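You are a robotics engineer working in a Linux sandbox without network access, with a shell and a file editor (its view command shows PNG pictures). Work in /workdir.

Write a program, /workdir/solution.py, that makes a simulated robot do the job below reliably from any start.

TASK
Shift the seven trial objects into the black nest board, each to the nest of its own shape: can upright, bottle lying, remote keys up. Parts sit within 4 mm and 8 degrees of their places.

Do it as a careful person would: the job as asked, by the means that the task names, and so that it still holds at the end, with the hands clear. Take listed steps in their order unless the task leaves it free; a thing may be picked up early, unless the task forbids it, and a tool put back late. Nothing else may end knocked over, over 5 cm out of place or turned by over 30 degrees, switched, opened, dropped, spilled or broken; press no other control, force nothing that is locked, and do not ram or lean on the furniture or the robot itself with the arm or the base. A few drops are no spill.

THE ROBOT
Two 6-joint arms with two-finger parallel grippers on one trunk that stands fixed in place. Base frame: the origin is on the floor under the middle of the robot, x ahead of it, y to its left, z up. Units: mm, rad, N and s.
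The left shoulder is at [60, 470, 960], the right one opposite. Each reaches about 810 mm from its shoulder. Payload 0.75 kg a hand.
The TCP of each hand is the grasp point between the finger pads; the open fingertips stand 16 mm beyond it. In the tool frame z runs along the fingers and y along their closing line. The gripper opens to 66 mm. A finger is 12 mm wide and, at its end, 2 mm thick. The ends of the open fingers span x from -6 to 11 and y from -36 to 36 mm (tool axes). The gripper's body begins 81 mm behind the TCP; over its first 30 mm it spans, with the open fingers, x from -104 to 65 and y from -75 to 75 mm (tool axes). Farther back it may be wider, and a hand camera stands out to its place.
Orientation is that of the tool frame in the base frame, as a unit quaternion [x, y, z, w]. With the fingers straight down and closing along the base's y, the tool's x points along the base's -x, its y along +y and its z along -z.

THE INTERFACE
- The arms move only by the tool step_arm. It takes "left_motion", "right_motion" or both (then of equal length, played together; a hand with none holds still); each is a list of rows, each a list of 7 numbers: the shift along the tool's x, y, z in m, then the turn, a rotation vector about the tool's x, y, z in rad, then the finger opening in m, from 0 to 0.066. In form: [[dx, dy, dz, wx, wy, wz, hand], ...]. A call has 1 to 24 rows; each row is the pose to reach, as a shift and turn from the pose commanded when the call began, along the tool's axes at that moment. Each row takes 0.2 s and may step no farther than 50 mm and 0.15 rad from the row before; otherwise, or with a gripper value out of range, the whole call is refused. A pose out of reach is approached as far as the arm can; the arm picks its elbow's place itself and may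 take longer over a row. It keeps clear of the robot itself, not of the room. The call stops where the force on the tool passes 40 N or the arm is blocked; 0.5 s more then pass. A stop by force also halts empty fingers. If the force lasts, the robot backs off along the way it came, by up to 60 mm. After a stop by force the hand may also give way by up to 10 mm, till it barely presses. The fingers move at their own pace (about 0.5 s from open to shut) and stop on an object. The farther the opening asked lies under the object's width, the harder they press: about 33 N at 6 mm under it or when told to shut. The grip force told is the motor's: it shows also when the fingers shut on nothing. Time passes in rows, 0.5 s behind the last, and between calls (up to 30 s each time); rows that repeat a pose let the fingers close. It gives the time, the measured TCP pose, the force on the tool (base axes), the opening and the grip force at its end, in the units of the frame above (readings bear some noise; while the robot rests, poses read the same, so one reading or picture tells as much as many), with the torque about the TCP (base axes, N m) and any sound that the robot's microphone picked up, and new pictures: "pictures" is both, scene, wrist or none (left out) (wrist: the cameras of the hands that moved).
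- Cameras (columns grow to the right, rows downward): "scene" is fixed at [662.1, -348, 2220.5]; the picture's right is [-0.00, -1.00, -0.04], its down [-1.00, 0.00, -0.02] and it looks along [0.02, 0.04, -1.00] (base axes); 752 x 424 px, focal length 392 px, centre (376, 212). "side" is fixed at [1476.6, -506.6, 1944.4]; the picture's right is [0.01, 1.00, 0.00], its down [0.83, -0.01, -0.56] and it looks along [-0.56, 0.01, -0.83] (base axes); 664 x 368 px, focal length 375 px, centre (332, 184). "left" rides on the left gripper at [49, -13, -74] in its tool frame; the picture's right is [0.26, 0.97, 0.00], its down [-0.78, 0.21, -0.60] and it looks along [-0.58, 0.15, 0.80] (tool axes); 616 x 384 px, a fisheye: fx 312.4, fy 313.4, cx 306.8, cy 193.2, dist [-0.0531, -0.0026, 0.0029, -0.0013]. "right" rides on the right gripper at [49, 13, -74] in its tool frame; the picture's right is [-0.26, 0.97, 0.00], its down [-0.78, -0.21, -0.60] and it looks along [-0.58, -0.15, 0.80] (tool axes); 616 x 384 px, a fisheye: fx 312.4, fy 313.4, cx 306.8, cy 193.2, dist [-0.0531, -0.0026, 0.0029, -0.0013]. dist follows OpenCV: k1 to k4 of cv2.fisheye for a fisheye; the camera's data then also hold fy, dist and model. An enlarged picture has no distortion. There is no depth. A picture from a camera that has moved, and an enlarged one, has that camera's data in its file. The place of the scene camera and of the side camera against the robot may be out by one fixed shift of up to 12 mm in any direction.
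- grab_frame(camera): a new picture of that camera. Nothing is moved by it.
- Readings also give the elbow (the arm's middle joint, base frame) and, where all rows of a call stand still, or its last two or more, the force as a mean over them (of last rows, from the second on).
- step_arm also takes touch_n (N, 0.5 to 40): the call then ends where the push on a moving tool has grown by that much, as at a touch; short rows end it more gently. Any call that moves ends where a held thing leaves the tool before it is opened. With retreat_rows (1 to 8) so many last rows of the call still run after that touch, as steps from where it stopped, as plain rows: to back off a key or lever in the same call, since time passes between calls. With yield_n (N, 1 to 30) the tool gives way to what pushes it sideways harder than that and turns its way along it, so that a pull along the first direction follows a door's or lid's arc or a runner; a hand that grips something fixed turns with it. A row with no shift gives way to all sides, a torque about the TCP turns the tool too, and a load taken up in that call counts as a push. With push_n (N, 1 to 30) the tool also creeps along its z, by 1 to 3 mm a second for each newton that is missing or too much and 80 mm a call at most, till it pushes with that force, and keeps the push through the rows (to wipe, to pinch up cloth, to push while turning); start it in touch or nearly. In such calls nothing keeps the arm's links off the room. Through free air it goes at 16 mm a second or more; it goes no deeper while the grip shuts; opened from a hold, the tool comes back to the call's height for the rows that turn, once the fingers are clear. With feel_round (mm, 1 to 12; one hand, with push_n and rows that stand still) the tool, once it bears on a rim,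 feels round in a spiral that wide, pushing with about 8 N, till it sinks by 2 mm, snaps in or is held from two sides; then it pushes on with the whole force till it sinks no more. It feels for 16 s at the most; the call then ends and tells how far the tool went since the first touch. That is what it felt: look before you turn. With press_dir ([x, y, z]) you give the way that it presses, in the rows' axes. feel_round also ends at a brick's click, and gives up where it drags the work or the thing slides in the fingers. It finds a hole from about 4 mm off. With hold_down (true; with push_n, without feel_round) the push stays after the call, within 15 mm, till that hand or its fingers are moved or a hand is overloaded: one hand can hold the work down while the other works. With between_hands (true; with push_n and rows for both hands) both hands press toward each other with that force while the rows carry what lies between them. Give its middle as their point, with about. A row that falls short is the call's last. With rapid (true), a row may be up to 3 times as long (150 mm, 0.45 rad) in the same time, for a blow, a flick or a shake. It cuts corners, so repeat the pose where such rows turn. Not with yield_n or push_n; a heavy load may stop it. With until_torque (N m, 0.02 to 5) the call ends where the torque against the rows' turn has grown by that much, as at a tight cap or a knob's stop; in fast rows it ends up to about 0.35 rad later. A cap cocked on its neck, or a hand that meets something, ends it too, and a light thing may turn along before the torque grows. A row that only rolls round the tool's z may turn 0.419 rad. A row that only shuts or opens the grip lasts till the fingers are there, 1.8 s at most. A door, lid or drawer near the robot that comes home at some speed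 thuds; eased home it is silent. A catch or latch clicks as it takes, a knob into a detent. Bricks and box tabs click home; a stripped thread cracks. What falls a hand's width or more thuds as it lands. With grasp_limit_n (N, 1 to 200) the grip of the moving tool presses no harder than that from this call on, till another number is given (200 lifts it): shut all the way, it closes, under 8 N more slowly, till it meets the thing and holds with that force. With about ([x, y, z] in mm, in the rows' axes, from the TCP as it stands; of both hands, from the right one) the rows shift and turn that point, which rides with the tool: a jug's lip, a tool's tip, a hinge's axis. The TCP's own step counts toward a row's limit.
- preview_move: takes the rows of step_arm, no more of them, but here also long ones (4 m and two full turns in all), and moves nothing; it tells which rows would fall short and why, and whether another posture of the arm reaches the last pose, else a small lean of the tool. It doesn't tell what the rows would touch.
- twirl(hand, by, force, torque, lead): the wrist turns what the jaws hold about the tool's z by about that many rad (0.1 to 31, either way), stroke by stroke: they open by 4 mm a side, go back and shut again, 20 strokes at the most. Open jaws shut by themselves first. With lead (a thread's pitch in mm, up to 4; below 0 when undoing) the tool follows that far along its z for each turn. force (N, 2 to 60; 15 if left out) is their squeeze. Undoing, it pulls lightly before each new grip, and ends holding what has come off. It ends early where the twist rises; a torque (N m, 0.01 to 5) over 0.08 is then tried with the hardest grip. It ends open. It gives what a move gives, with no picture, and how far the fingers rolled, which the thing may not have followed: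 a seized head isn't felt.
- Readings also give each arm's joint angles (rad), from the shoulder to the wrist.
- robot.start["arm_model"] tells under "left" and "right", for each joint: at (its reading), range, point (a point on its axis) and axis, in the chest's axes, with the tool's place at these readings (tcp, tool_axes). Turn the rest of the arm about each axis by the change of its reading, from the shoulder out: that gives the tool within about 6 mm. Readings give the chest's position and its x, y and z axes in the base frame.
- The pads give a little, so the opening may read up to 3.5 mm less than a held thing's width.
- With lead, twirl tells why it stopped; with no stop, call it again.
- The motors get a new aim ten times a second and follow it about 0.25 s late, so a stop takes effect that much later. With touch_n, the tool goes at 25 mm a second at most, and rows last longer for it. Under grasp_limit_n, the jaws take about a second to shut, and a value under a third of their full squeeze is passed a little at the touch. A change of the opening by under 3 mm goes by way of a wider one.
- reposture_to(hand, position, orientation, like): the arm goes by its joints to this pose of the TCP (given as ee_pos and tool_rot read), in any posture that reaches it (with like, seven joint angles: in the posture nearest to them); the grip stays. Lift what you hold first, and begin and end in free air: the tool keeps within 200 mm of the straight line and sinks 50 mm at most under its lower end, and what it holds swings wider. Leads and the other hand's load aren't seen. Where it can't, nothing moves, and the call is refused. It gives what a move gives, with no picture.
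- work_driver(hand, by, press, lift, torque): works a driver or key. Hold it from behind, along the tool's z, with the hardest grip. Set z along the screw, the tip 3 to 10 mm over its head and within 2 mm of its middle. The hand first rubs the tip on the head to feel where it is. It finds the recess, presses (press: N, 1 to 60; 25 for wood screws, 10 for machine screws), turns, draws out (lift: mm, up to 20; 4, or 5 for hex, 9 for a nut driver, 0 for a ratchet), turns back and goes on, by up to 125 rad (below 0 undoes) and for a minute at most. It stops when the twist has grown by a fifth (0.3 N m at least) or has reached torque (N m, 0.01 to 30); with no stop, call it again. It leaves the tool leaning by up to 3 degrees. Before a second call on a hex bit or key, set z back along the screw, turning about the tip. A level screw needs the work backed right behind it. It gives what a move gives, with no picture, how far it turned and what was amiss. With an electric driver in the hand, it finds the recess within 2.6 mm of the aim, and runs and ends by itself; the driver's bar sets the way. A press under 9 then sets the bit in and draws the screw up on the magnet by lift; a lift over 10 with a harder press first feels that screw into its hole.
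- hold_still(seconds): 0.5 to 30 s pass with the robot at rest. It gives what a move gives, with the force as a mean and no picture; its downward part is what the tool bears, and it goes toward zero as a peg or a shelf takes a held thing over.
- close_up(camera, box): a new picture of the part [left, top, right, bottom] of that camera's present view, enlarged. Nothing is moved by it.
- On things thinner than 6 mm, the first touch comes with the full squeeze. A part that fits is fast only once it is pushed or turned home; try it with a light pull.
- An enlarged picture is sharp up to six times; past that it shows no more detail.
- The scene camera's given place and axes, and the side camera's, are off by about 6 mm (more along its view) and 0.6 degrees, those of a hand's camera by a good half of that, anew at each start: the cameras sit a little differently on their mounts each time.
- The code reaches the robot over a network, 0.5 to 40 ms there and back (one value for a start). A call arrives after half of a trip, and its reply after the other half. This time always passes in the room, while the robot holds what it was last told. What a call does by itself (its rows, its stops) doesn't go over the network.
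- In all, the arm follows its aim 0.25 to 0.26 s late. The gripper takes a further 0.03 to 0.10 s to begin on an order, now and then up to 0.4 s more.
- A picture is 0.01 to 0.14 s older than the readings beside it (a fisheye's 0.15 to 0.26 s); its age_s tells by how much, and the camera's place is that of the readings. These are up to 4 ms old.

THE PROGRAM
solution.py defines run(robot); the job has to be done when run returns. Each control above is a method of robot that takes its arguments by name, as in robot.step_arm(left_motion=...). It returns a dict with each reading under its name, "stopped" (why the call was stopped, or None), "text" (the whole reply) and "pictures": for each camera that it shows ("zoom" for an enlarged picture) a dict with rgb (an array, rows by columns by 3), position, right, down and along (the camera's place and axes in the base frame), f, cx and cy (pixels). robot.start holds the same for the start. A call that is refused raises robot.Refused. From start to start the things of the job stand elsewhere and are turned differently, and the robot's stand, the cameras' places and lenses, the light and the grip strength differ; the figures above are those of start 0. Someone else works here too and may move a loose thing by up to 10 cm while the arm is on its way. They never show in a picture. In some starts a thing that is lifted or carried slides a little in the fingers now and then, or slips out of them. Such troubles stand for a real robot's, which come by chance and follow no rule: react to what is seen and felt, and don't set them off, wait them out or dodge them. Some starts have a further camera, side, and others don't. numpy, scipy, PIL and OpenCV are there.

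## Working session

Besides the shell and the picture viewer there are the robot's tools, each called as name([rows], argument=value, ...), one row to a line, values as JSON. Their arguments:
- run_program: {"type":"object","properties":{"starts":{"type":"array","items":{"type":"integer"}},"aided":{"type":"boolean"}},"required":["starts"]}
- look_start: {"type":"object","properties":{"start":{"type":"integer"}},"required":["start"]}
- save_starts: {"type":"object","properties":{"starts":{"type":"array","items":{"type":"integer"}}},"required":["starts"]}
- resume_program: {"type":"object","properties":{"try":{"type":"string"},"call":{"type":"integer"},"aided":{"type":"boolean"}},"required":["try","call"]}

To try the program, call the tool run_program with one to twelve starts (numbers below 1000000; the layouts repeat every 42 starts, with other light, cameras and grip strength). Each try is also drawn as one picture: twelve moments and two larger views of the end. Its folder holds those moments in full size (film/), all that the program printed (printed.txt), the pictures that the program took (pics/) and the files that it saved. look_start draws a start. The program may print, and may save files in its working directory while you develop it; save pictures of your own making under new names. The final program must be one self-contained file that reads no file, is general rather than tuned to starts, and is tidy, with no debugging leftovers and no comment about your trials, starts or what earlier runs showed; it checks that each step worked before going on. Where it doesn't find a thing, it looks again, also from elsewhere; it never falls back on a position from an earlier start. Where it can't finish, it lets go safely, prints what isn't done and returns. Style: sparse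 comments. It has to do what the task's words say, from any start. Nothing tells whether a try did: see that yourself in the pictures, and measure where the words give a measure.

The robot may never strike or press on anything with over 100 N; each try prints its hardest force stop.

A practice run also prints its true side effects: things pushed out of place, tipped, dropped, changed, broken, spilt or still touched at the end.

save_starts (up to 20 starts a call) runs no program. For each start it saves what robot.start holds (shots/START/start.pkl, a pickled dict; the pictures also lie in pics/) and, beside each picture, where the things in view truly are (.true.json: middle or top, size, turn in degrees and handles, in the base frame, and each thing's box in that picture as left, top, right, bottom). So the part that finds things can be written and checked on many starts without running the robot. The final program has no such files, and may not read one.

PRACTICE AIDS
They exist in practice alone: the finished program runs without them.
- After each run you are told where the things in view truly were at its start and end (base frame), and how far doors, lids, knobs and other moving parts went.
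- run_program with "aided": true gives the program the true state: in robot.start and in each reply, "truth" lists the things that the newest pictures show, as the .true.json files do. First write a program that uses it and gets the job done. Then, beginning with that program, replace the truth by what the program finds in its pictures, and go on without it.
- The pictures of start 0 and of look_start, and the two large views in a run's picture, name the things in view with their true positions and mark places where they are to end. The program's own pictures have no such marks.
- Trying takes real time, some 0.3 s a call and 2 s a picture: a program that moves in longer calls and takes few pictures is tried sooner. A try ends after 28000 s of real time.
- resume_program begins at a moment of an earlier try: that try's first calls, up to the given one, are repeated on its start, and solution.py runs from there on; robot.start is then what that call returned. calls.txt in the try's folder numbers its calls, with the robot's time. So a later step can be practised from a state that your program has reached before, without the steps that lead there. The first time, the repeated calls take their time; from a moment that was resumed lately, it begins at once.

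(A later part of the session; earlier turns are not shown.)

```bash
cd /workdir; cat src/f_plan.py; cat t15.py
```

```text
from e_find import *
# ---------------------------------------------------------------- planning

TILTS = np.arange(-54, 55, 6) * DEG
SKEWS = np.array([-12, -6, 0, 6, 12]) * DEG
PLAY = 5.0
RELAY_COST, TIPPING_COST, ASIDE_COST, COVERED_COST = 3.0, 4.0, 14.0, 35.0


def box(x0, x1, y0, y1, top):
    return np.array([(x, y, top) for x in (x0, x1) for y in (y0, y1)], float)


def grid(xs, ys, z, step):
    xs, ys = (np.linspace(a, b, int((b - a) / step) + 2) for a, b in (xs, ys))
    return np.array([(x, y, z) for x in xs for y in ys])


def hand_points():
    """Points over the hand's underside, and for each the side to which it moves as the fingers open."""
    cuts = np.column_stack([np.interp(np.r_[-16:25:5, 32:70:9], -FINGER[:, 0], column) for column in FINGER.T])
    finger = np.array([(x, y, z) for z, x0, x1, _, y in cuts for x in np.linspace(x0, x1, 3 if z > -20 else 5)] +
                      [(x, y, z) for z, x0, x1, y, _ in cuts for x in (x0, x1)])
    body = np.vstack([grid((-38, 38), (-75, 75), -81, 16), grid((-104, -45), (-30, 30), -81, 16),
                      grid((40, 65), (-28, 28), -60, 16), box(-104, 65, -30, 30, -111), box(-38, 38, -75, 75, -111),
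                      box(52, 65, -28, 28, -86)])
    sides = np.r_[np.ones(len(finger)), -np.ones(len(finger)), np.zeros(len(body))]
    return np.vstack([finger, finger * [1, -1, 1], body]), sides


HAND_POINTS, HAND_SIDES = hand_points()
PAD_POINTS = np.array([(PAD[0] + x, 0, z) for x in (-5, 0, 5) for z in (2, PAD[2], TIP[2])])
# Room kept free: round the robot's own mounting, and, in the board's frame, for what stands behind the board.
MOUNTING = box(100, 195, -700, 700, 862)
BEHIND_BOARD = [box(123, 500, -330, 135, 32), box(147, 500, -330, 114, 82), box(110, 500, -330, -115, 74),
                box(218, 500, 110, 400, 50)]
SPARE_TABLE = grid((-85, 165), (195, 375), 0, 25)
TABLE_EDGES = np.array([(-120, -400), (500, -400), (500, 405), (-120, 405)], float)


class Relief:
    """The heights of all that stands on the table, widened by a tight, an easy and a wide margin."""

    CORNER, CELL = np.array([100.0, -700.0]), 1.5

    def __init__(self, bodies):
        heights = np.full((900, 560), TABLE, np.float32)
        for corners in sorted(bodies, key=lambda c: c[:, 2].max()):
            hull = cv2.convexHull(((corners[:, :2] - self.CORNER) / self.CELL * 16).astype(np.int32))
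            cv2.fillConvexPoly(heights, hull, float(corners[:, 2].max()), shift=4)
        discs = [cv2.getStructuringElement(cv2.MORPH_ELLIPSE, (n, n)) for n in (3, 11)]
        self.tight, self.easy = (cv2.dilate(heights, kernel) for kernel in discs)
        self.wide = cv2.dilate(heights, np.ones((25, 25)))

    def under(self, heights, points):
        cells = np.clip((points[..., :2] - self.CORNER) / self.CELL + 0.5, 0, [559, 899]).astype(int)
        return heights[cells[..., 1], cells[..., 0]] - points[..., 2]

    def sunk(self, heights, poses, openings):
        """How deep the hand would be in something at each pose."""
        points = HAND_POINTS @ poses[:, :3, :3].transpose(0, 2, 1) + poses[:, None, :3, 3]
        points += (HAND_SIDES * np.reshape(openings, (-1, 1)) / 2)[..., None] * poses[:, None, :3, 1]
        return (self.under(heights, points) + 0.07 * norm(HAND_POINTS - TIP)).max(1) - 1


def raised(shape, pose):
    return place(pose, shape.corners)[:, 2].min() > TABLE + 3


def grips_of(shape, pose, skews=(0,), ground=TABLE):
    """Tool poses in the shape's frame that grip it as it lies, with the widths gripped and their costs.

    The tool tilts about the closing axis; a skew leans that axis too, which gains reach.
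    """
    heights = place(pose, shape.corners)[:, 2]
    found = []
    for axis, middle, cost in shape.holds:
        way = pose[:3, :3] @ axis
        if abs(way[2]) > 0.45 or abs(pose[2, :3] @ middle) > 18:
            continue
        for y, tilt, depth, skew in itertools.product((way, -way), TILTS, shape.depths, skews):
            x = np.cross(Z, y) / norm(np.cross(Z, y))
            rot = spin(skew * x) @ np.column_stack([x, y, np.cross(x, y)]) @ rot_y(tilt)
            floor = max(heights.min() + 6.5, ground + 3.5) + abs(skew) * (np.ptp(shape.corners @ axis) / 2 + PLAY)
            tip = max(floor, heights.max() - depth) + 5 * abs(np.sin(tilt))
            grip = inverse(pose) @ frame(np.r_[(place(pose, middle) - rot @ PAD)[:2], tip - rot[2] @ TIP], rot)
            extra = 0.7 * (depth < shape.depths[0]) + 14 * abs(skew) + 8 * way[2] ** 2
            found.append((grip, shape.solid.span(place(grip, PAD_POINTS), grip[:3, 1]), cost + extra))
    return [np.array(column) for column in zip(*found)] or [np.zeros((0, 4, 4)), np.zeros(0), np.zeros(0)]


def off_the_board(tools, board):
    """How much higher a tool must stay over a nest so that its fingertips clear the board."""
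    tips = tools[..., 2, 3] + tools[..., 2, :3] @ TIP - 5 * abs(tools[..., 2, 0]) - 18 * abs(tools[..., 2, 1])
    return np.maximum(0, board[2, 3] + BOARD_TOP + 1.5 - tips)


def effort(arm, relief, tools, widths):
    """The cost of each tool pose for an arm; infinite where it is out of reach or not clear."""
    q, far = arm.joints_for(frame(20 * Z) @ tools)
    lean = np.arccos(np.clip(-tools[:, 2, 2], -1, 1))
    cost = (lean / (32 * DEG)) ** 2 * np.where(tools[:, 2, 0] < 0, 1.3, 1) + (np.maximum(far - 555, 0) / 35) ** 2
    cost += 0.03 * q[:, 5] ** 2 + 60 * np.maximum(q[:, 1] - 1.13, 0)
    fine = (q[:, 1] < 1.175) & (q[:, 4] > 0.4) & (q[:, 4] < 2.05) & (abs(q[:, 5]) < 2.8)
    wrist = tools[:, :3, 3] - HAND * tools[:, :3, 2]
    fine &= norm(np.maximum(wrist - MOUNTING.max(0), 0)[:, ::2]) > 85
    cost[~fine | (far > 591) | (far < 200) | (lean > 58 * DEG)] = np.inf
    for heights, penalty in ((relief.tight, np.inf), (relief.easy, 1.0)):
        some = np.flatnonzero(np.isfinite(cost))
        for part in np.array_split(some, len(some) // 2000 + 1):
            cost[part[relief.sunk(heights, tools[part], widths[part] + 2 * PLAY) > 0]] += penalty
    return cost


def footprint(shape, rot):
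    """Points over the ground that a shape covers in an attitude, and a little round it."""
    points = grid((-63, 63), (-63, 63), 0, 7)
    outline = cv2.convexHull(np.float32(shape.corners @ rot[:2].T))[:, 0]
    return points[beyond(outline, points[:, :2]) < 4]


class Plan:
    """One carry: the arm, its grip in the thing's frame, and the pose at which the thing is put down."""

    def __init__(self, cost=np.inf, arm=None, grip=None, width=0.0, goal=None, to_nest=False):
        self.cost, self.arm, self.grip, self.width, self.goal, self.to_nest = cost, arm, grip, width, goal, to_nest


class Planner:
    """Plans the way of one shape to its nest, straight or by way of a free spot where it is gripped anew."""

    def __init__(self, shape, pose, arms, board, relief):
        self.shape, self.pose, self.arms, self.board, self.relief = shape, pose, arms, board, relief
        self.nest = nest_of(shape, board)
        rim = footprint(shape, self.nest[:3, :3]) + np.r_[self.nest[:2, 3], TABLE + BOARD_TOP]
        self.covered = relief.under(relief.tight, rim).max() > 5
        level = shape.uprightness(pose)
        self.turns, self.upright = shape.turns[level > level.max() - 0.5], level.max() > 0.9

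    def offers(self, skews):
        ground = TABLE + BOARD_TOP * raised(self.shape, self.pose)
        grips, widths, costs = grips_of(self.shape, self.pose, skews, ground)
        return [(arm, grips, widths, costs + effort(arm, self.relief, self.pose @ grips, widths)) for arm in self.arms]

    def nesting(self, arm, grips, widths):
        tools = self.nest @ grips
        lift = off_the_board(tools, self.board)
        tools[:, 2, 3] += lift
        extra = np.where(lift > 6.5, np.inf, 0.1 * lift) + COVERED_COST * self.covered
        return effort(arm, self.relief, tools, widths) + extra

    def cheapest(self, arm, spots, grips, widths, costs):
        """For each spot, the cost and index of the best of a few grips of each lean."""
        lean = np.round(grips[:, 2, 0] * 10) + 100 * np.round(grips[:, 2, 1] * 2)
        order = [k for k in np.argsort(costs) if np.isfinite(costs[k])]
        few = np.array([k for level in set(lean) for k in [k for k in order if lean[k] == level][:2]], int)
        if not len(few):
            return np.full(len(spots), np.inf), np.zeros(len(spots), int)
        tools = (spots[:, None] @ grips[few]).reshape(-1, 4, 4)
        total = effort(arm, self.relief, tools, np.tile(widths[few], len(spots))).reshape(len(spots), -1) + costs[few]
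        return total.min(1), few[total.argmin(1)]

    def spots(self, rot):
        """Poses on free table in which the shape rests in an attitude, turned any way about the vertical."""
        turns = np.array([self.board @ frame(point, rot_z(a * DEG)) for point in SPARE_TABLE for a in range(0, 360, 24)])
        feet = footprint(self.shape, rot) @ turns[:, :3, :3].transpose(0, 2, 1) + turns[:, None, :3, 3]
        feet[..., 2] = TABLE + 1
        inside = beyond(TABLE_EDGES, place(inverse(self.board), feet)[..., :2]).max(1) < -10
        return turns[inside & (self.relief.under(self.relief.easy, feet).max(1) < 0)] @ self.shape.resting(0 * Z, rot)

    def set_downs(self, grips, costs):
        """The ways to stand the shape up from some grips: each one's grip, turn, cost, and whether it stays tipped."""
        index = np.repeat(np.flatnonzero(np.isfinite(costs)), len(self.turns))
        turns = np.tile(self.turns, (len(index) // len(self.turns), 1, 1))
        fingers, rims = (turns @ grips[index])[:, :3, 2], self.shape.tipped
        tipped = fingers[:, 2] > -0.6
        turns[tipped] = rims[(fingers[tipped] @ rims[:, 2, :3].T).argmin(1)] @ turns[tipped]
        keep = (turns @ grips[index])[:, 2, 2] < -0.53
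        return index[keep], turns[keep], (costs[index] + TIPPING_COST * tipped)[keep], tipped[keep]

    def by_way_of(self, spots, onward, legs):
        """The best plan that ends on one of some spots, given the cost of going on from each."""
        plan, spots, onward = Plan(), spots[np.isfinite(onward)], onward[np.isfinite(onward)]
        for arm, grips, turns, widths, costs in legs if len(spots) else ():
            total, which = self.cheapest(arm, spots, turns @ grips, widths, costs)
            n = (total + onward).argmin()
            if total[n] + onward[n] < plan.cost:
                plan = Plan(total[n] + onward[n], arm, grips[which[n]], widths[which[n]], spots[n] @ turns[which[n]])
        return plan

    def relay(self, legs, detour):
        """Stands the shape up where a hand can take it on to its nest."""
        spots = self.spots(np.eye(3))
        grips, widths, costs = grips_of(self.shape, self.nest)
        onward = [self.cheapest(arm, spots, grips, widths, costs + self.nesting(arm, grips, widths))[0]
                  for arm in self.arms]
        return self.by_way_of(spots, detour + np.min(onward, 0), legs)

    def aside(self, offers):
        """Lays the shape down as it lies, where there is room to stand it up."""
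        spots = self.spots(self.pose[:3, :3])
        grips, widths, costs = grips_of(self.shape, self.pose)
        index, _, costs, _ = self.set_downs(grips, costs)
        onward = [self.cheapest(arm, spots, grips[index], widths[index], costs)[0] for arm in self.arms]
        legs = [(arm, grips, np.tile(frame(), (len(grips), 1, 1)), *rest) for arm, grips, *rest in offers]
        return self.by_way_of(spots, ASIDE_COST + np.min(onward, 0).clip(max=12), legs)

    def best(self, offers, detour=RELAY_COST, within=np.inf):
        """The best plan from grips on offer; a way over a spot is sought only if it may cost less than within."""
        plans, legs = [Plan()], []
        for arm, grips, widths, costs in offers:
            index, turns, costs, tipped = self.set_downs(grips, costs)
            if len(index):
                grips, widths = grips[index], widths[index]
                legs.append((arm, grips, turns, widths, costs))
                total = np.where(tipped, np.inf, costs + self.nesting(arm, turns @ grips, widths))
                k = total.argmin()
                plans.append(Plan(total[k], arm, grips[k], widths[k], self.nest @ turns[k], True))
        if legs and min(within, *(plan.cost for plan in plans)) > detour + min(leg[-1].min() for leg in legs):
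            plans.append(self.relay(legs, detour))
        if not self.upright and min(within, *(plan.cost for plan in plans)) > ASIDE_COST:
            plans.append(self.aside(offers))
        return min(plans, key=lambda plan: plan.cost)
from cover import *
for run,name in (('031_start53','can'),('031_start53','bottle'),('031_start59','bottle'),('031_start56','bottle'),('030_start83','remote')):
    r=Run(run); i=max(i for i in r.S if r.S[i]['poses'][name] is not None); st=r.S[i]
    P={n:(p if p is not None else nest_of(SH[n],st['board'])) for n,p in st['poses'].items()}
    job=make(st['board'],P,set(SH)-{name}); out=[]
    for _ in range(4):
        t0=time.time(); th,plan=job.choose()
        if th is None: break
        tool=th.pose@plan.grip
        print(run,name,'%.1f'%plan.cost,plan.arm.name,plan.to_nest,place(inverse(job.board),plan.goal[:3,3]),'lean',np.arcsin(tool[2,:2])/DEG,np.arcsin((plan.goal@plan.grip)[2,:2])/DEG,'w %.1f'%plan.width,'%.1fs'%(time.time()-t0))
        th.seated=plan.to_nest; up=th.shape.uprightness(plan.goal).max()
        th.pose=plan.goal if up>0.99 or up<0.3 else th.shape.resting(plan.goal[:3,3]*[1,1,0]+TABLE*Z,rot_z(heading(plan.goal[:3,0])))
```

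```bash
cd /workdir; cat src/c_shapes.py
```

```text
from b_vision import *
# ---------------------------------------------------------------- shapes

TABLE = 750.0
BOARD_TOP, NEST_FLOOR = 16.0, 6.0


def line_points(loop, outs, normals, others, kind, step=2.5):
    """Points along a closed 3D loop: place, tangent, outward way, the two faces' normals, kind."""
    rows = []
    for a, b, out, n, m in zip(loop, np.roll(loop, -1, 0), *np.broadcast_arrays(outs, normals, others, loop)[:3]):
        count = max(1, round(norm(b - a) / step))
        rows += [np.r_[a + (b - a) * (k + 0.5) / count, (b - a) / norm(b - a), out, n, m, kind] for k in range(count)]
    return np.array(rows)


def disc(x, y, z, radius, kind):
    outline = ring(12, radius)
    return line_points(at_height(outline + [x, y], z), at_height(outward(outline), 0), Z, Z, kind)


def hoop(radius, z, out, slope, kind):
    """A circle round the z axis on a face whose normal rises by slope; its edge faces up or down the face."""
    outline = ring(40, radius)
    radial = at_height(outward(outline), 0)
    normal = np.cos(slope) * radial + np.sin(slope) * Z
    return line_points(at_height(outline, z), out * (np.cos(slope) * Z - np.sin(slope) * radial), normal, normal, kind)


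def section(x, half, corner):
    """A rounded square across the x axis."""
    arcs = ring(24, corner, phase=np.pi / 24)
    return np.c_[np.full(24, x), arcs + np.sign(arcs) * (half - corner)]


def bevelled(outline, low, high, bevel):
    return np.r_[at_height(outline, low + bevel, high - bevel), at_height(grown(outline, -bevel), low, high)]


def turns_about(axis, count):
    return [spin(axis * 2 * np.pi * k / count) for k in range(count)]


class Shape:
    """A trial object.

    parts: convex bodies seen by their silhouettes; lines: edges on its faces; mark: its colour, points that show
    it and the largest area of it; turns: rotations that leave it the same; rests: other ways it can lie; holds:
    closing axis, middle and cost of each way to grip it; depths: how far down the fingertips go; fair: the share
    of its edges that a picture must bear out.
    """

    def __init__(self, name, parts, lines, mark, turns, rests, holds, depths=(22, 14), fair=0.72):
        self.name, self.parts, self.lines = name, parts, np.vstack(lines)
        self.colour, self.core, self.area = mark
        self.solidly = name != 'can'
        self.turns = np.array([frame(rot=turn) for turn in turns])
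        self.rests, self.holds, self.depths, self.fair = [np.eye(3)] + rests, holds, depths, fair
        self.solid = Solid(np.vstack([corners for corners, _ in parts]))
        self.corners = self.solid.corners

    @functools.lru_cache(None)
    def attitudes(self, tilt):
        """All different ways to lie, level or tilted by so much."""
        step = 5 / norm(self.corners).max()
        leans = [spin(rot_z(a * np.pi / 2) @ X * tilt) for a in range(4 if tilt else 1)]
        found = np.zeros((0, 3, 3))
        for rest, lean, a in itertools.product(self.rests, leans, np.arange(0, 2 * np.pi, step)):
            rot = rot_z(a) @ lean @ rest
            if np.einsum('aij,bij->ab', found, rot @ self.turns[:, :3, :3]).max(initial=0) < 1 + 2 * np.cos(0.6 * step):
                found = np.concatenate([found, [rot]])
        return found

    def uprightness(self, pose):
        """For each of its turns, the cosine of the tilt that a pose then has."""
        return self.turns[:, 2, :3] @ pose[2, :3]

    def resting(self, point, rot):
        return frame(point - Z * (self.corners @ rot[2]).min(), rot)

    def tipped(self):
        """Poses, in its own frame, in which it stands on a flat stretch of its rim, ready to be let down upright."""
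        foot, ways = self.corners.min(0) * Z, at_height(ring(24, 1), 0)
        rim = self.solid.crossing(foot + Z, ways)[1]
        tilt = (21 if self.name == 'can' else 36) * DEG
        return np.array([self.resting(foot, spin(np.cross(Z, way) * tilt)) for way in ways[rim < 1.02 * rim.min()]])

    def samples(self, view, pose):
        parts = [(place(pose, corners), kind) for corners, kind in self.parts]
        found = []
        for corners, kind in parts:
            rim = view.outline(corners, kind)
            for other, _ in parts:
                if other is not corners and len(rim):
                    rim = rim[~view.within(other, rim[:, :3], -1)]
            if view.backdrop is not None and len(rim):
                rim = rim[~view.within(view.backdrop, rim[:, :3], -4)]
            found.append(rim)
        lines = self.lines[::int(np.clip(1.7 * norm(pose[:3, 3] - view.eye) / view.f, 1, 3))]
        points = place(pose, lines[:, :3])
        tangent, out, first, second = (lines[:, k:k + 3] @ pose[:3, :3].T for k in (3, 6, 9, 12))
        sight = (view.eye - points) / norm(view.eye - points)[:, None]
        facing = np.minimum((first * sight).sum(1), (second * sight).sum(1)) > 0.15
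        flat = view.project(points)
        normal = (view.project(points + tangent) - flat)[:, ::-1] * [1, -1]
        facing &= norm(normal) > 0.2
        normal *= (np.sign((normal * (view.project(points + out) - flat)).sum(1)) / (norm(normal) + 1e-9))[:, None]
        return np.vstack(found + [np.c_[points, normal, lines[:, 15]][facing]])


def across(degrees, middle=(0, 0, 0), cost=0.0):
    return [(rot_z(a * DEG) @ X, rot_z(a * DEG) @ middle, cost) for a in degrees]


def block(name, colour, outline, height, turns, holds):
    sides = at_height(outward(outline), 0)
    lines = [line_points(at_height(grown(outline, -0.35), z * (height - 0.7) / 2), sides, sides, z * Z, ANY)
             for z in (1, -1)]
    if len(outline) < 8:
        for corner, a, b in zip(outline, sides, np.roll(sides, 1, 0)):
            lines.append(line_points(at_height(corner[None], 2 - height / 2, height / 2 - 2), a - b, a, b, ANY, 5.0))
    widest = sides[np.argmin((sides[:, :2] * outline).sum(1))]
    core = 0.6 * at_height(outline, -height / 2, height / 2)
    turns = [turn @ flip for turn in turns for flip in turns_about(X, 2)]
    return Shape(name, [(bevelled(outline, -height / 2, height / 2, 0.7), colour)], lines, (colour, core, 6000),
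                 turns, [spin(np.cross(widest, -Z) * np.pi / 2)], holds + [(Z, 0 * Z, 0.5)])


def can():
    profile = [(23, -44), (24.7, -36.5), (24.7, 29.3), (21.7, 38.1), (20.9, 43)]
    body = np.vstack([at_height(ring(32, radius), z) for radius, z in profile])
    lines = [hoop(19.8, 43.8, -1, np.pi / 2, DARK), hoop(18.35, 40.8, -1, 2.5, DARK), hoop(21.7, 38.1, 1, 0.4, RED),
             hoop(24.7, 29.8, -1, 0.2, RED), hoop(24.7, 23.8, 1, 0, ANY), hoop(24.7, -28.3, -1, 0, RED)]
    holds = [hold for z, cost in ((0, 0), (21, 1), (-26, 2)) for hold in across(range(0, 180, 15), z * Z, cost)]
    return Shape('can', [(body, ANY)], lines, (RED, 30 * Z[None], 6000), turns_about(Z, 24), [rot_y(np.pi / 2)],
                 holds, (38, 30), 0.56)


def bottle():
    waist = section(0, 17.7, 6.2)
    body = np.vstack([section(-57.5, 15.3, 5.3), waist - 55.5 * X, waist + 16.4 * X, section(43, 7.9, 7.9)])
    cap = np.vstack([section(x, 11.4, 11.4) for x in (44.7, 57.3)])
    sides = np.c_[np.zeros(24), outward(waist[:, 1:])]
    label = [line_points(waist + x * X, np.sign(x) * X, sides, sides, ANY) for x in (-29, 8.2)]
    core = np.vstack([section(x, 8, 8)[::6] for x in (-13, -3)])
    holds = [(spin(a * DEG * X) @ Y, x * X, cost) for a in (0, 45, 90, 135) for x, cost in ((-8, 0), (6, 0.5), (-24, 0.5))]
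    return Shape('bottle', [(body, ANY), (cap, ANY)], label, (CYAN, core, 9000), turns_about(X, 4), [],
                 holds, fair=0.68)


def remote():
    keys = [disc(x, y, 10, 4, BRIGHT) for x in (15.5, 1.5, -12.5) for y in (-7, 7)] + [disc(33.8, 0, 10, 6, RED)]
    holds = [(Y, x * X, cost) for x, cost in ((2, 0), (18, 0.5), (-14, 0.5))]
    return Shape('remote', [(bevelled(REMOTE, -9.5, 8.3, 1.2), ANY)], keys, (RED, np.array([(33.8, 0, 10)]), 250),
                 [np.eye(3)], [], holds, (22,))


SQUARE, TRIANGLE, HEXAGON, OVAL = ring(4, 24.04, phase=np.pi / 4), ring(3, 23.55), ring(6, 20), ring(16, 27, 14)
BOTTLE, REMOTE = mirrored([(57.5, 12), (25.5, 18), (-57.5, 18)]), mirrored([(50, 12), (44, 18), (-50, 14)])
CUBE_TURNS = [turn @ roll for turn in turns_about(Z, 4) for roll in turns_about(np.ones(3) / 3 ** 0.5, 3)]
SHAPES = [
    block('cube', YELLOW, SQUARE, 34, CUBE_TURNS, across((0, 90))),
    block('three-sided prism', GREEN, TRIANGLE, 36, turns_about(Z, 3), across((0, 120, 240), 5.9 * X)),
    block('six-sided prism', PURPLE, HEXAGON, 42, turns_about(Z, 6),
          across((30, 90, 150)) + across((0, 60, 120), cost=6)),
    block('oval block', ORANGE, OVAL, 30, turns_about(Z, 2), across((90,)) + across((0,), cost=3)),
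    remote(), bottle(), can()]


class Board:
    """The nest board; its origin is on the table under its middle, its long side along y."""

    nests = {
        'can': (ring(32, 25), frame([-44, -116, NEST_FLOOR]), RED),
        'cube': (SQUARE, frame([-44, -52, NEST_FLOOR]), YELLOW),
        'three-sided prism': (TRIANGLE, frame([-49.9, 4, NEST_FLOOR]), GREEN),
        'six-sided prism': (HEXAGON, frame([-44, 60, NEST_FLOOR]), PURPLE),
        'oval block': (OVAL, frame([-44, 118, NEST_FLOOR]), ORANGE),
        'bottle': (BOTTLE, frame([50, 75, NEST_FLOOR], rot_z(-np.pi / 2)), CYAN),
        'remote': (REMOTE, frame([50, -75, NEST_FLOOR], rot_z(-np.pi / 2)), BRIGHT),
    }
    corners = at_height(np.vstack([ring(16, 5) + [x, y] for x in (-85, 85) for y in (-150, 150)]), 0, BOARD_TOP)
    solid, fair = Solid(corners), 0.55

    def __init__(self, only=None):
        nests = [self.nests[name] for name in only or self.nests]
        wall = (1, 0), (1, 7.8), (2.7, 9.9)
        self.loops = [([place(pose, at_height(grown(outline, by), z)) for by, z in wall], colour)
                      for outline, pose, colour in nests]
        screws = [(at_height(ring(12, 3.3) + [x, y], 16.4), BRIGHT) for x in (-82, 82) for y in (-147, 147)]
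        self.plain = [] if only else screws + [(self.corners, DARK)]

    def sunk(self, points):
        """How deep any of some points, given in the board's frame, lies in the board or the table."""
        gaps = [beyond(outline, place(inverse(pose), points)[:, :2]) for outline, pose, _ in self.nests.values()]
        hollow = np.min(gaps, 0) < 5
        over = (abs(points[:, :2]) < self.corners.max(0)[:2] - 4).all(1)
        return (over * np.where(hollow, NEST_FLOOR, BOARD_TOP) - points[:, 2]).max()

    def samples(self, view, pose):
        found = [np.zeros((0, 6))] + [view.outline(place(pose, corners), kind) for corners, kind in self.plain]
        for loops, colour in self.loops:
            loops = [place(pose, loop) for loop in loops]
            for loop in loops:
                rim = view.outline(loop, colour)
                if len(rim):
                    others = [view.within(other, rim[:, :3]) for other in loops if other is not loop]
                    found.append(rim[others[0] & others[1]])
            if len(rim):
                rim = rim[~view.within(loops[1], rim[:, :3], -3.5)]
                found.append(np.c_[rim[:, :5], np.full(len(rim), DARK)])
        return np.vstack(found)


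BOARD = Board()
```

```bash
cd /workdir; cat src/h_job.py
```

```text
from g_table import *
# ---------------------------------------------------------------- the job

RIM = BOARD_TOP - NEST_FLOOR
EMPTY_HAND = 12.0
MOST_STEPS, MOST_TRIES = 70, 8


class Job(Table):
    """Carries the things to their nests, one at a time."""

    def __init__(self, robot):
        super().__init__(robot)
        self.plan = self.origin = None
        self.misses = 0

    def sunk(self, relief, poses):
        """How deep the hand or its load would be in something, with a wide margin."""
        depth = relief.sunk(relief.wide, poses, max(self.arm.opening, self.arm.width)).max()
        if self.load:
            corners = place(self.held.pose, self.load.shape.corners)
            points = np.vstack([corners * k + corners.mean(0) * (1 - k) for k in (1, 0.5)])
            depth = max(depth, max(relief.under(relief.wide, place(pose, points)).max() for pose in poses))
        return depth

    def travel(self, pose):
        """Goes up, across as low as is safe, and down to a pose."""
        arm, relief = self.arm, self.relief()
        start = arm.tool
        level = min(start[2, 3], pose[2, 3])
        for _ in range(4):
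            ends = [shifted(end, max(0, level - end[2, 3]) * Z) for end in (start, pose)]
            joints = np.linspace(*(arm.joints_for(end)[0] for end in ends), 30)
            lack = self.sunk(relief, np.array([arm.tool_at(q) for q in joints])) + 14
            if lack < 1:
                break
            level += lack
        if ends[0][2, 3] > start[2, 3] + 3:
            arm.move(ends[0])
        arm.sweep(joints[-1])
        arm.move(pose)

    # -- picking

    def pick(self, thing, plan):
        """Takes a thing up, unless a close look shows that the plan no longer fits."""
        arm, planned, finds = plan.arm, thing.pose, self.finds
        self.prepare(arm)
        relief, grasp = self.relief(thing), (thing.pose @ plan.grip)[None]
        play = next((mm for mm in (11, 8) if relief.sunk(relief.easy, grasp, plan.width + 2 * mm)[0] <= 0), PLAY)
        arm.opening = min(OPEN, plan.width + 2 * play)
        for clear in (40, 6):
            if self.finds > finds:
                return
            grasp = thing.pose @ plan.grip
            above = place(thing.pose, thing.shape.corners)[:, 2].max() + clear - place(grasp, TIP)[2]
            if clear > 10:
                self.travel(shifted(grasp, max(above, self.sunk(self.relief(), grasp[None]) + 14) * Z))
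            else:
                arm.move(shifted(grasp, above * Z), 12)
            shown = self.sight(thing)
            change = twist_to(planned, thing.pose)
            if thing.seated or norm(change[:3]) > 6 or norm(change[3:]) > 8 * DEG:
                return
        thing.tries += 1
        if self.finds > finds or not shown:
            return
        grasp = thing.pose @ plan.grip
        arm.move(shifted(grasp, 0.5 * above * Z), 8)
        arm.move(grasp, 8)
        note('grasp', twist_to(grasp, arm.tool) * [1, 1, 1, 1 / DEG, 1 / DEG, 1 / DEG])
        if arm.tool[2, 3] > grasp[2, 3] + 7:
            raise Setback('the fingers do not get round the %s' % thing.name)
        arm.set_opening(0)
        note('width', arm.width, plan.width)
        if not -5 < arm.width - plan.width < 3:
            self.release(plan.width + 2 * play)
            raise Setback('the %s is not gripped well' % thing.name)
        held = inverse(arm.tool) @ thing.pose
        held[1, 3] = inverse(plan.grip)[1, 3]
        self.load, self.held, self.plan = thing, Item(thing.shape, held), plan
        self.origin, self.misses = thing.pose, 0
        self.measure_load(70 if norm(thing.pose[:3, 3] - nest_of(thing.shape, self.board)[:3, 3]) < 60 else 25)

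    def load_view(self):
        """A picture in the tool's frame; the load's nest, of the same colour, is no backdrop to measure against."""
        if self.arm.width < EMPTY_HAND:
            raise Setback('the %s has slipped out' % self.load.name)
        view = self.arm.snap()
        nest = hollow_of(self.load.shape, inverse(self.arm.tool) @ self.board)
        view.backdrop = nest if ((nest - view.eye) @ view.pose[:3, 2]).min() > 8 else None
        return view

    def measure_load(self, lift):
        """Rises from the table or the board and measures how the load is held."""
        self.arm.rise(lift)
        shape = self.load.shape
        usual = 0.82 if shape.name == 'can' else 0.93
        item = fit_held(self.load_view(), Item(shape, self.held.pose, GRIPPED_DOUBT), usual, -self.arm.tool[2, :3])
        note('HELD', self.load.name, item.seen, item.match, twist_to(self.held.pose, item.pose) * [1, 1, 1, 1 / DEG, 1 / DEG, 1 / DEG], self.arm.width)
        if item.match > 0.35:
            self.held = item

    def watch_load(self):
        """Takes a picture for the arm's and the load's pose; returns it, and whether it shows the load well."""
        view, before, tool = self.load_view(), self.held, self.arm.tool
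        doubt = GRIPPED_DOUBT if before.error is None else before.error + loose_doubt(0.15, 0.2)
        board = [Item(BOARD, inverse(tool) @ self.board)]
        item = fit_held(view, Item(before.shape, before.pose, doubt), before.match, -tool[2, :3], board)
        note('held', self.load.name, item.seen, item.match, twist_to(before.pose, item.pose) * [1, 1, 1, 1 / DEG, 1 / DEG, 1 / DEG], self.arm.width)
        still = norm(twist_to(before.pose, item.pose)[:3]) < 2
        sure = item.match > (0.6 * before.match if still else before.match - 0.15) or self.misses > 1
        if sure:
            item.match, self.held = before.match, item
        return self.locate(view)[0], sure

    # -- putting down

    def put(self, plan):
        """Lowers the load onto its goal, aiming by the hand's camera, and lets go if it gets there."""
        arm, thing, finds = self.arm, self.load, self.finds
        rim = RIM * plan.to_nest

        def aim(height):
            tool = plan.goal @ inverse(self.held.pose)
            return shifted(tool, max(height, off_the_board(tool, self.board) * plan.to_nest) * Z)

        top = max(rim + 22, self.sunk(self.relief(), aim(0)[None]) + 6)
        self.travel(aim(top))
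        for step, height in enumerate([rim + 22] * int(top > rim + 45) + [rim + 7, rim + 3]):
            view, sure = self.watch_load()
            if step == 0:
                self.search(view, [other for other in self.standing() if not other.seated])
            if self.finds > finds or (plan.to_nest and not sure):
                return False
            arm.move(aim(height), 6)
            note('aim', height, twist_to(aim(height), arm.tool) * [1, 1, 1, 1 / DEG, 1 / DEG, 1 / DEG])
        for height in (5, 0.5)[not plan.to_nest:]:
            arm.move(aim(height), 4)
            note('down', height, twist_to(aim(height), arm.tool) * [1, 1, 1, 1 / DEG, 1 / DEG, 1 / DEG])
            if arm.tool[2, 3] > aim(height)[2, 3] + 3.5:
                break
        if plan.to_nest:
            self.watch_load()
            pose, gap = arm.tool @ self.held.pose, (aim(0) @ self.held.pose - plan.goal)[2, 3]
            drop = min(pose[2, 3] - plan.goal[2, 3], gap + 2, 5.5)
            note('bottom', twist_to(plan.goal, pose) * [1, 1, 1, 1 / DEG, 1 / DEG, 1 / DEG], gap)
            if not self.sits(thing.shape, shifted(pose, -drop * Z)):
                return False
        relief, tool = self.relief(), arm.tool[None]
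        play = next((mm for mm in (8, 6) if relief.sunk(relief.tight, tool, arm.width + 2 * mm + 4)[0] <= 2), PLAY)
        thing.pose, thing.doubt = plan.goal, SEATED_DOUBT if plan.to_nest else flat_doubt(1.5, 1.5)
        self.release(arm.width + 1.5 + 2 * play)
        if not self.sight(thing):
            thing.seated = plan.to_nest
        return True

    def release(self, opening):
        """Lets go and rises; fingers above and below a tipped thing are drawn back level, which lets it down."""
        arm, self.load = self.arm, None
        if abs(arm.tool[2, 1]) > 0.6:
            arm.set_opening(arm.width + 6)
            back = -arm.tool[:3, 2] * [1, 1, 0]
            arm.move(shifted(arm.tool, 32 * back / norm(back) + 3 * Z), 5)
        arm.set_opening(opening)
        arm.rise(50)

    def replan(self):
        """A plan for the load as it is really held: the one in hand if that still suits, or else back where it was."""
        arm, plan, grip = self.arm, self.plan, inverse(self.held.pose)[None]
        planner = Planner(self.load.shape, arm.tool @ self.held.pose, self.arms, self.board, self.relief())
        width = np.array([arm.width + 1])
        if not (self.misses or plan.to_nest) and effort(arm, planner.relief, plan.goal @ grip, width)[0] < np.inf:
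            return plan
        plan = planner.best([(arm, grip, width, np.zeros(1))], RELAY_COST + 2 if self.misses < 4 else -20)
        return plan if np.isfinite(plan.cost) and self.misses < 6 else Plan(goal=self.origin)

    # -- order of work

    def choose(self):
        """The thing to move next and its plan: the easiest, but the tall can and strays on the board early."""
        best, lowest = (None, None), np.inf
        for skews in ((0,), SKEWS):
            for thing in self.standing():
                if not thing.seated and thing.tries < MOST_TRIES:
                    extra = 0.3 * thing.tries - 5 * (thing.name == 'can') - 8 * raised(thing.shape, thing.pose)
                    planner = Planner(thing.shape, thing.pose, self.arms, self.board, self.relief(thing))
                    offers = planner.offers(skews)
                    for *_, costs in offers:
                        costs += max(0, thing.tries - 1) * np.random.default_rng(thing.tries).random(len(costs))
                    plan = planner.best(offers, within=lowest - extra)
                    if plan.cost + extra < lowest:
                        best, lowest = (thing, plan), plan.cost + extra
            if best[1] and best[1].cost < 6.5:
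                break
        return best

    def step(self):
        """Makes one attempt at one carry; False if there is none left to make."""
        if not self.load:
            thing, plan = self.choose()
            if thing is None:
                return False
            note('PLAN', thing.name, plan.arm.name, plan.cost, plan.to_nest, np.arcsin((thing.pose @ plan.grip)[2, :2]) / DEG)
            self.pick(thing, plan)
        if self.load:
            if self.put(self.replan()):
                self.glance()
            else:
                note('MISS')
                self.misses += 1
                self.measure_load(50)
        return True

    def recover(self, afresh):
        """Gets the hand clear after a setback and finds out how things stand."""
        arm = self.arm
        if self.load and arm.width > EMPTY_HAND:
            self.misses += 1
            self.measure_load(40)
            return
        if self.load:
            self.load.pose = arm.tool
            self.load.lose()
            self.load = None
        elif arm.opening < arm.width - 3 and arm.width > EMPTY_HAND:
            self.release(arm.width + 2 * PLAY)
        if afresh:
            self.forget()
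        self.survey()

    def finish(self):
        """Leaves the hands empty and clear."""
        for action in (lambda: self.load and self.put(Plan(goal=self.origin)), lambda: self.load and self.release(OPEN),
                       lambda: self.use(None)):
            try:
                action()
            except Exception as trouble:
                print('While clearing up:', trouble)

    def run(self):
        upset, setbacks, reviews = True, 0, 0
        for _ in range(MOST_STEPS):
            try:
                if upset:
                    self.recover(setbacks % 4 == 3)
                    upset = False
                if self.board is not None and self.step():
                    setbacks = 0
                    continue
                reviews += 1
                if (self.board is not None and self.review()) or reviews > 3:
                    break
                upset, setbacks = True, reviews + 1
            except Exception as trouble:
                note('TROUBLE', trouble if isinstance(trouble, (Setback, Stopped)) else traceback.format_exc())
                print('Setback:', trouble)
                upset, setbacks = True, setbacks + 1
        self.finish()
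        left = [thing.name for thing in self.things if not thing.seated]
        print('Not in their nests: ' + ', '.join(left) if left else 'All seven objects are in their nests.')


def run(robot):
    Job(robot).run()
```

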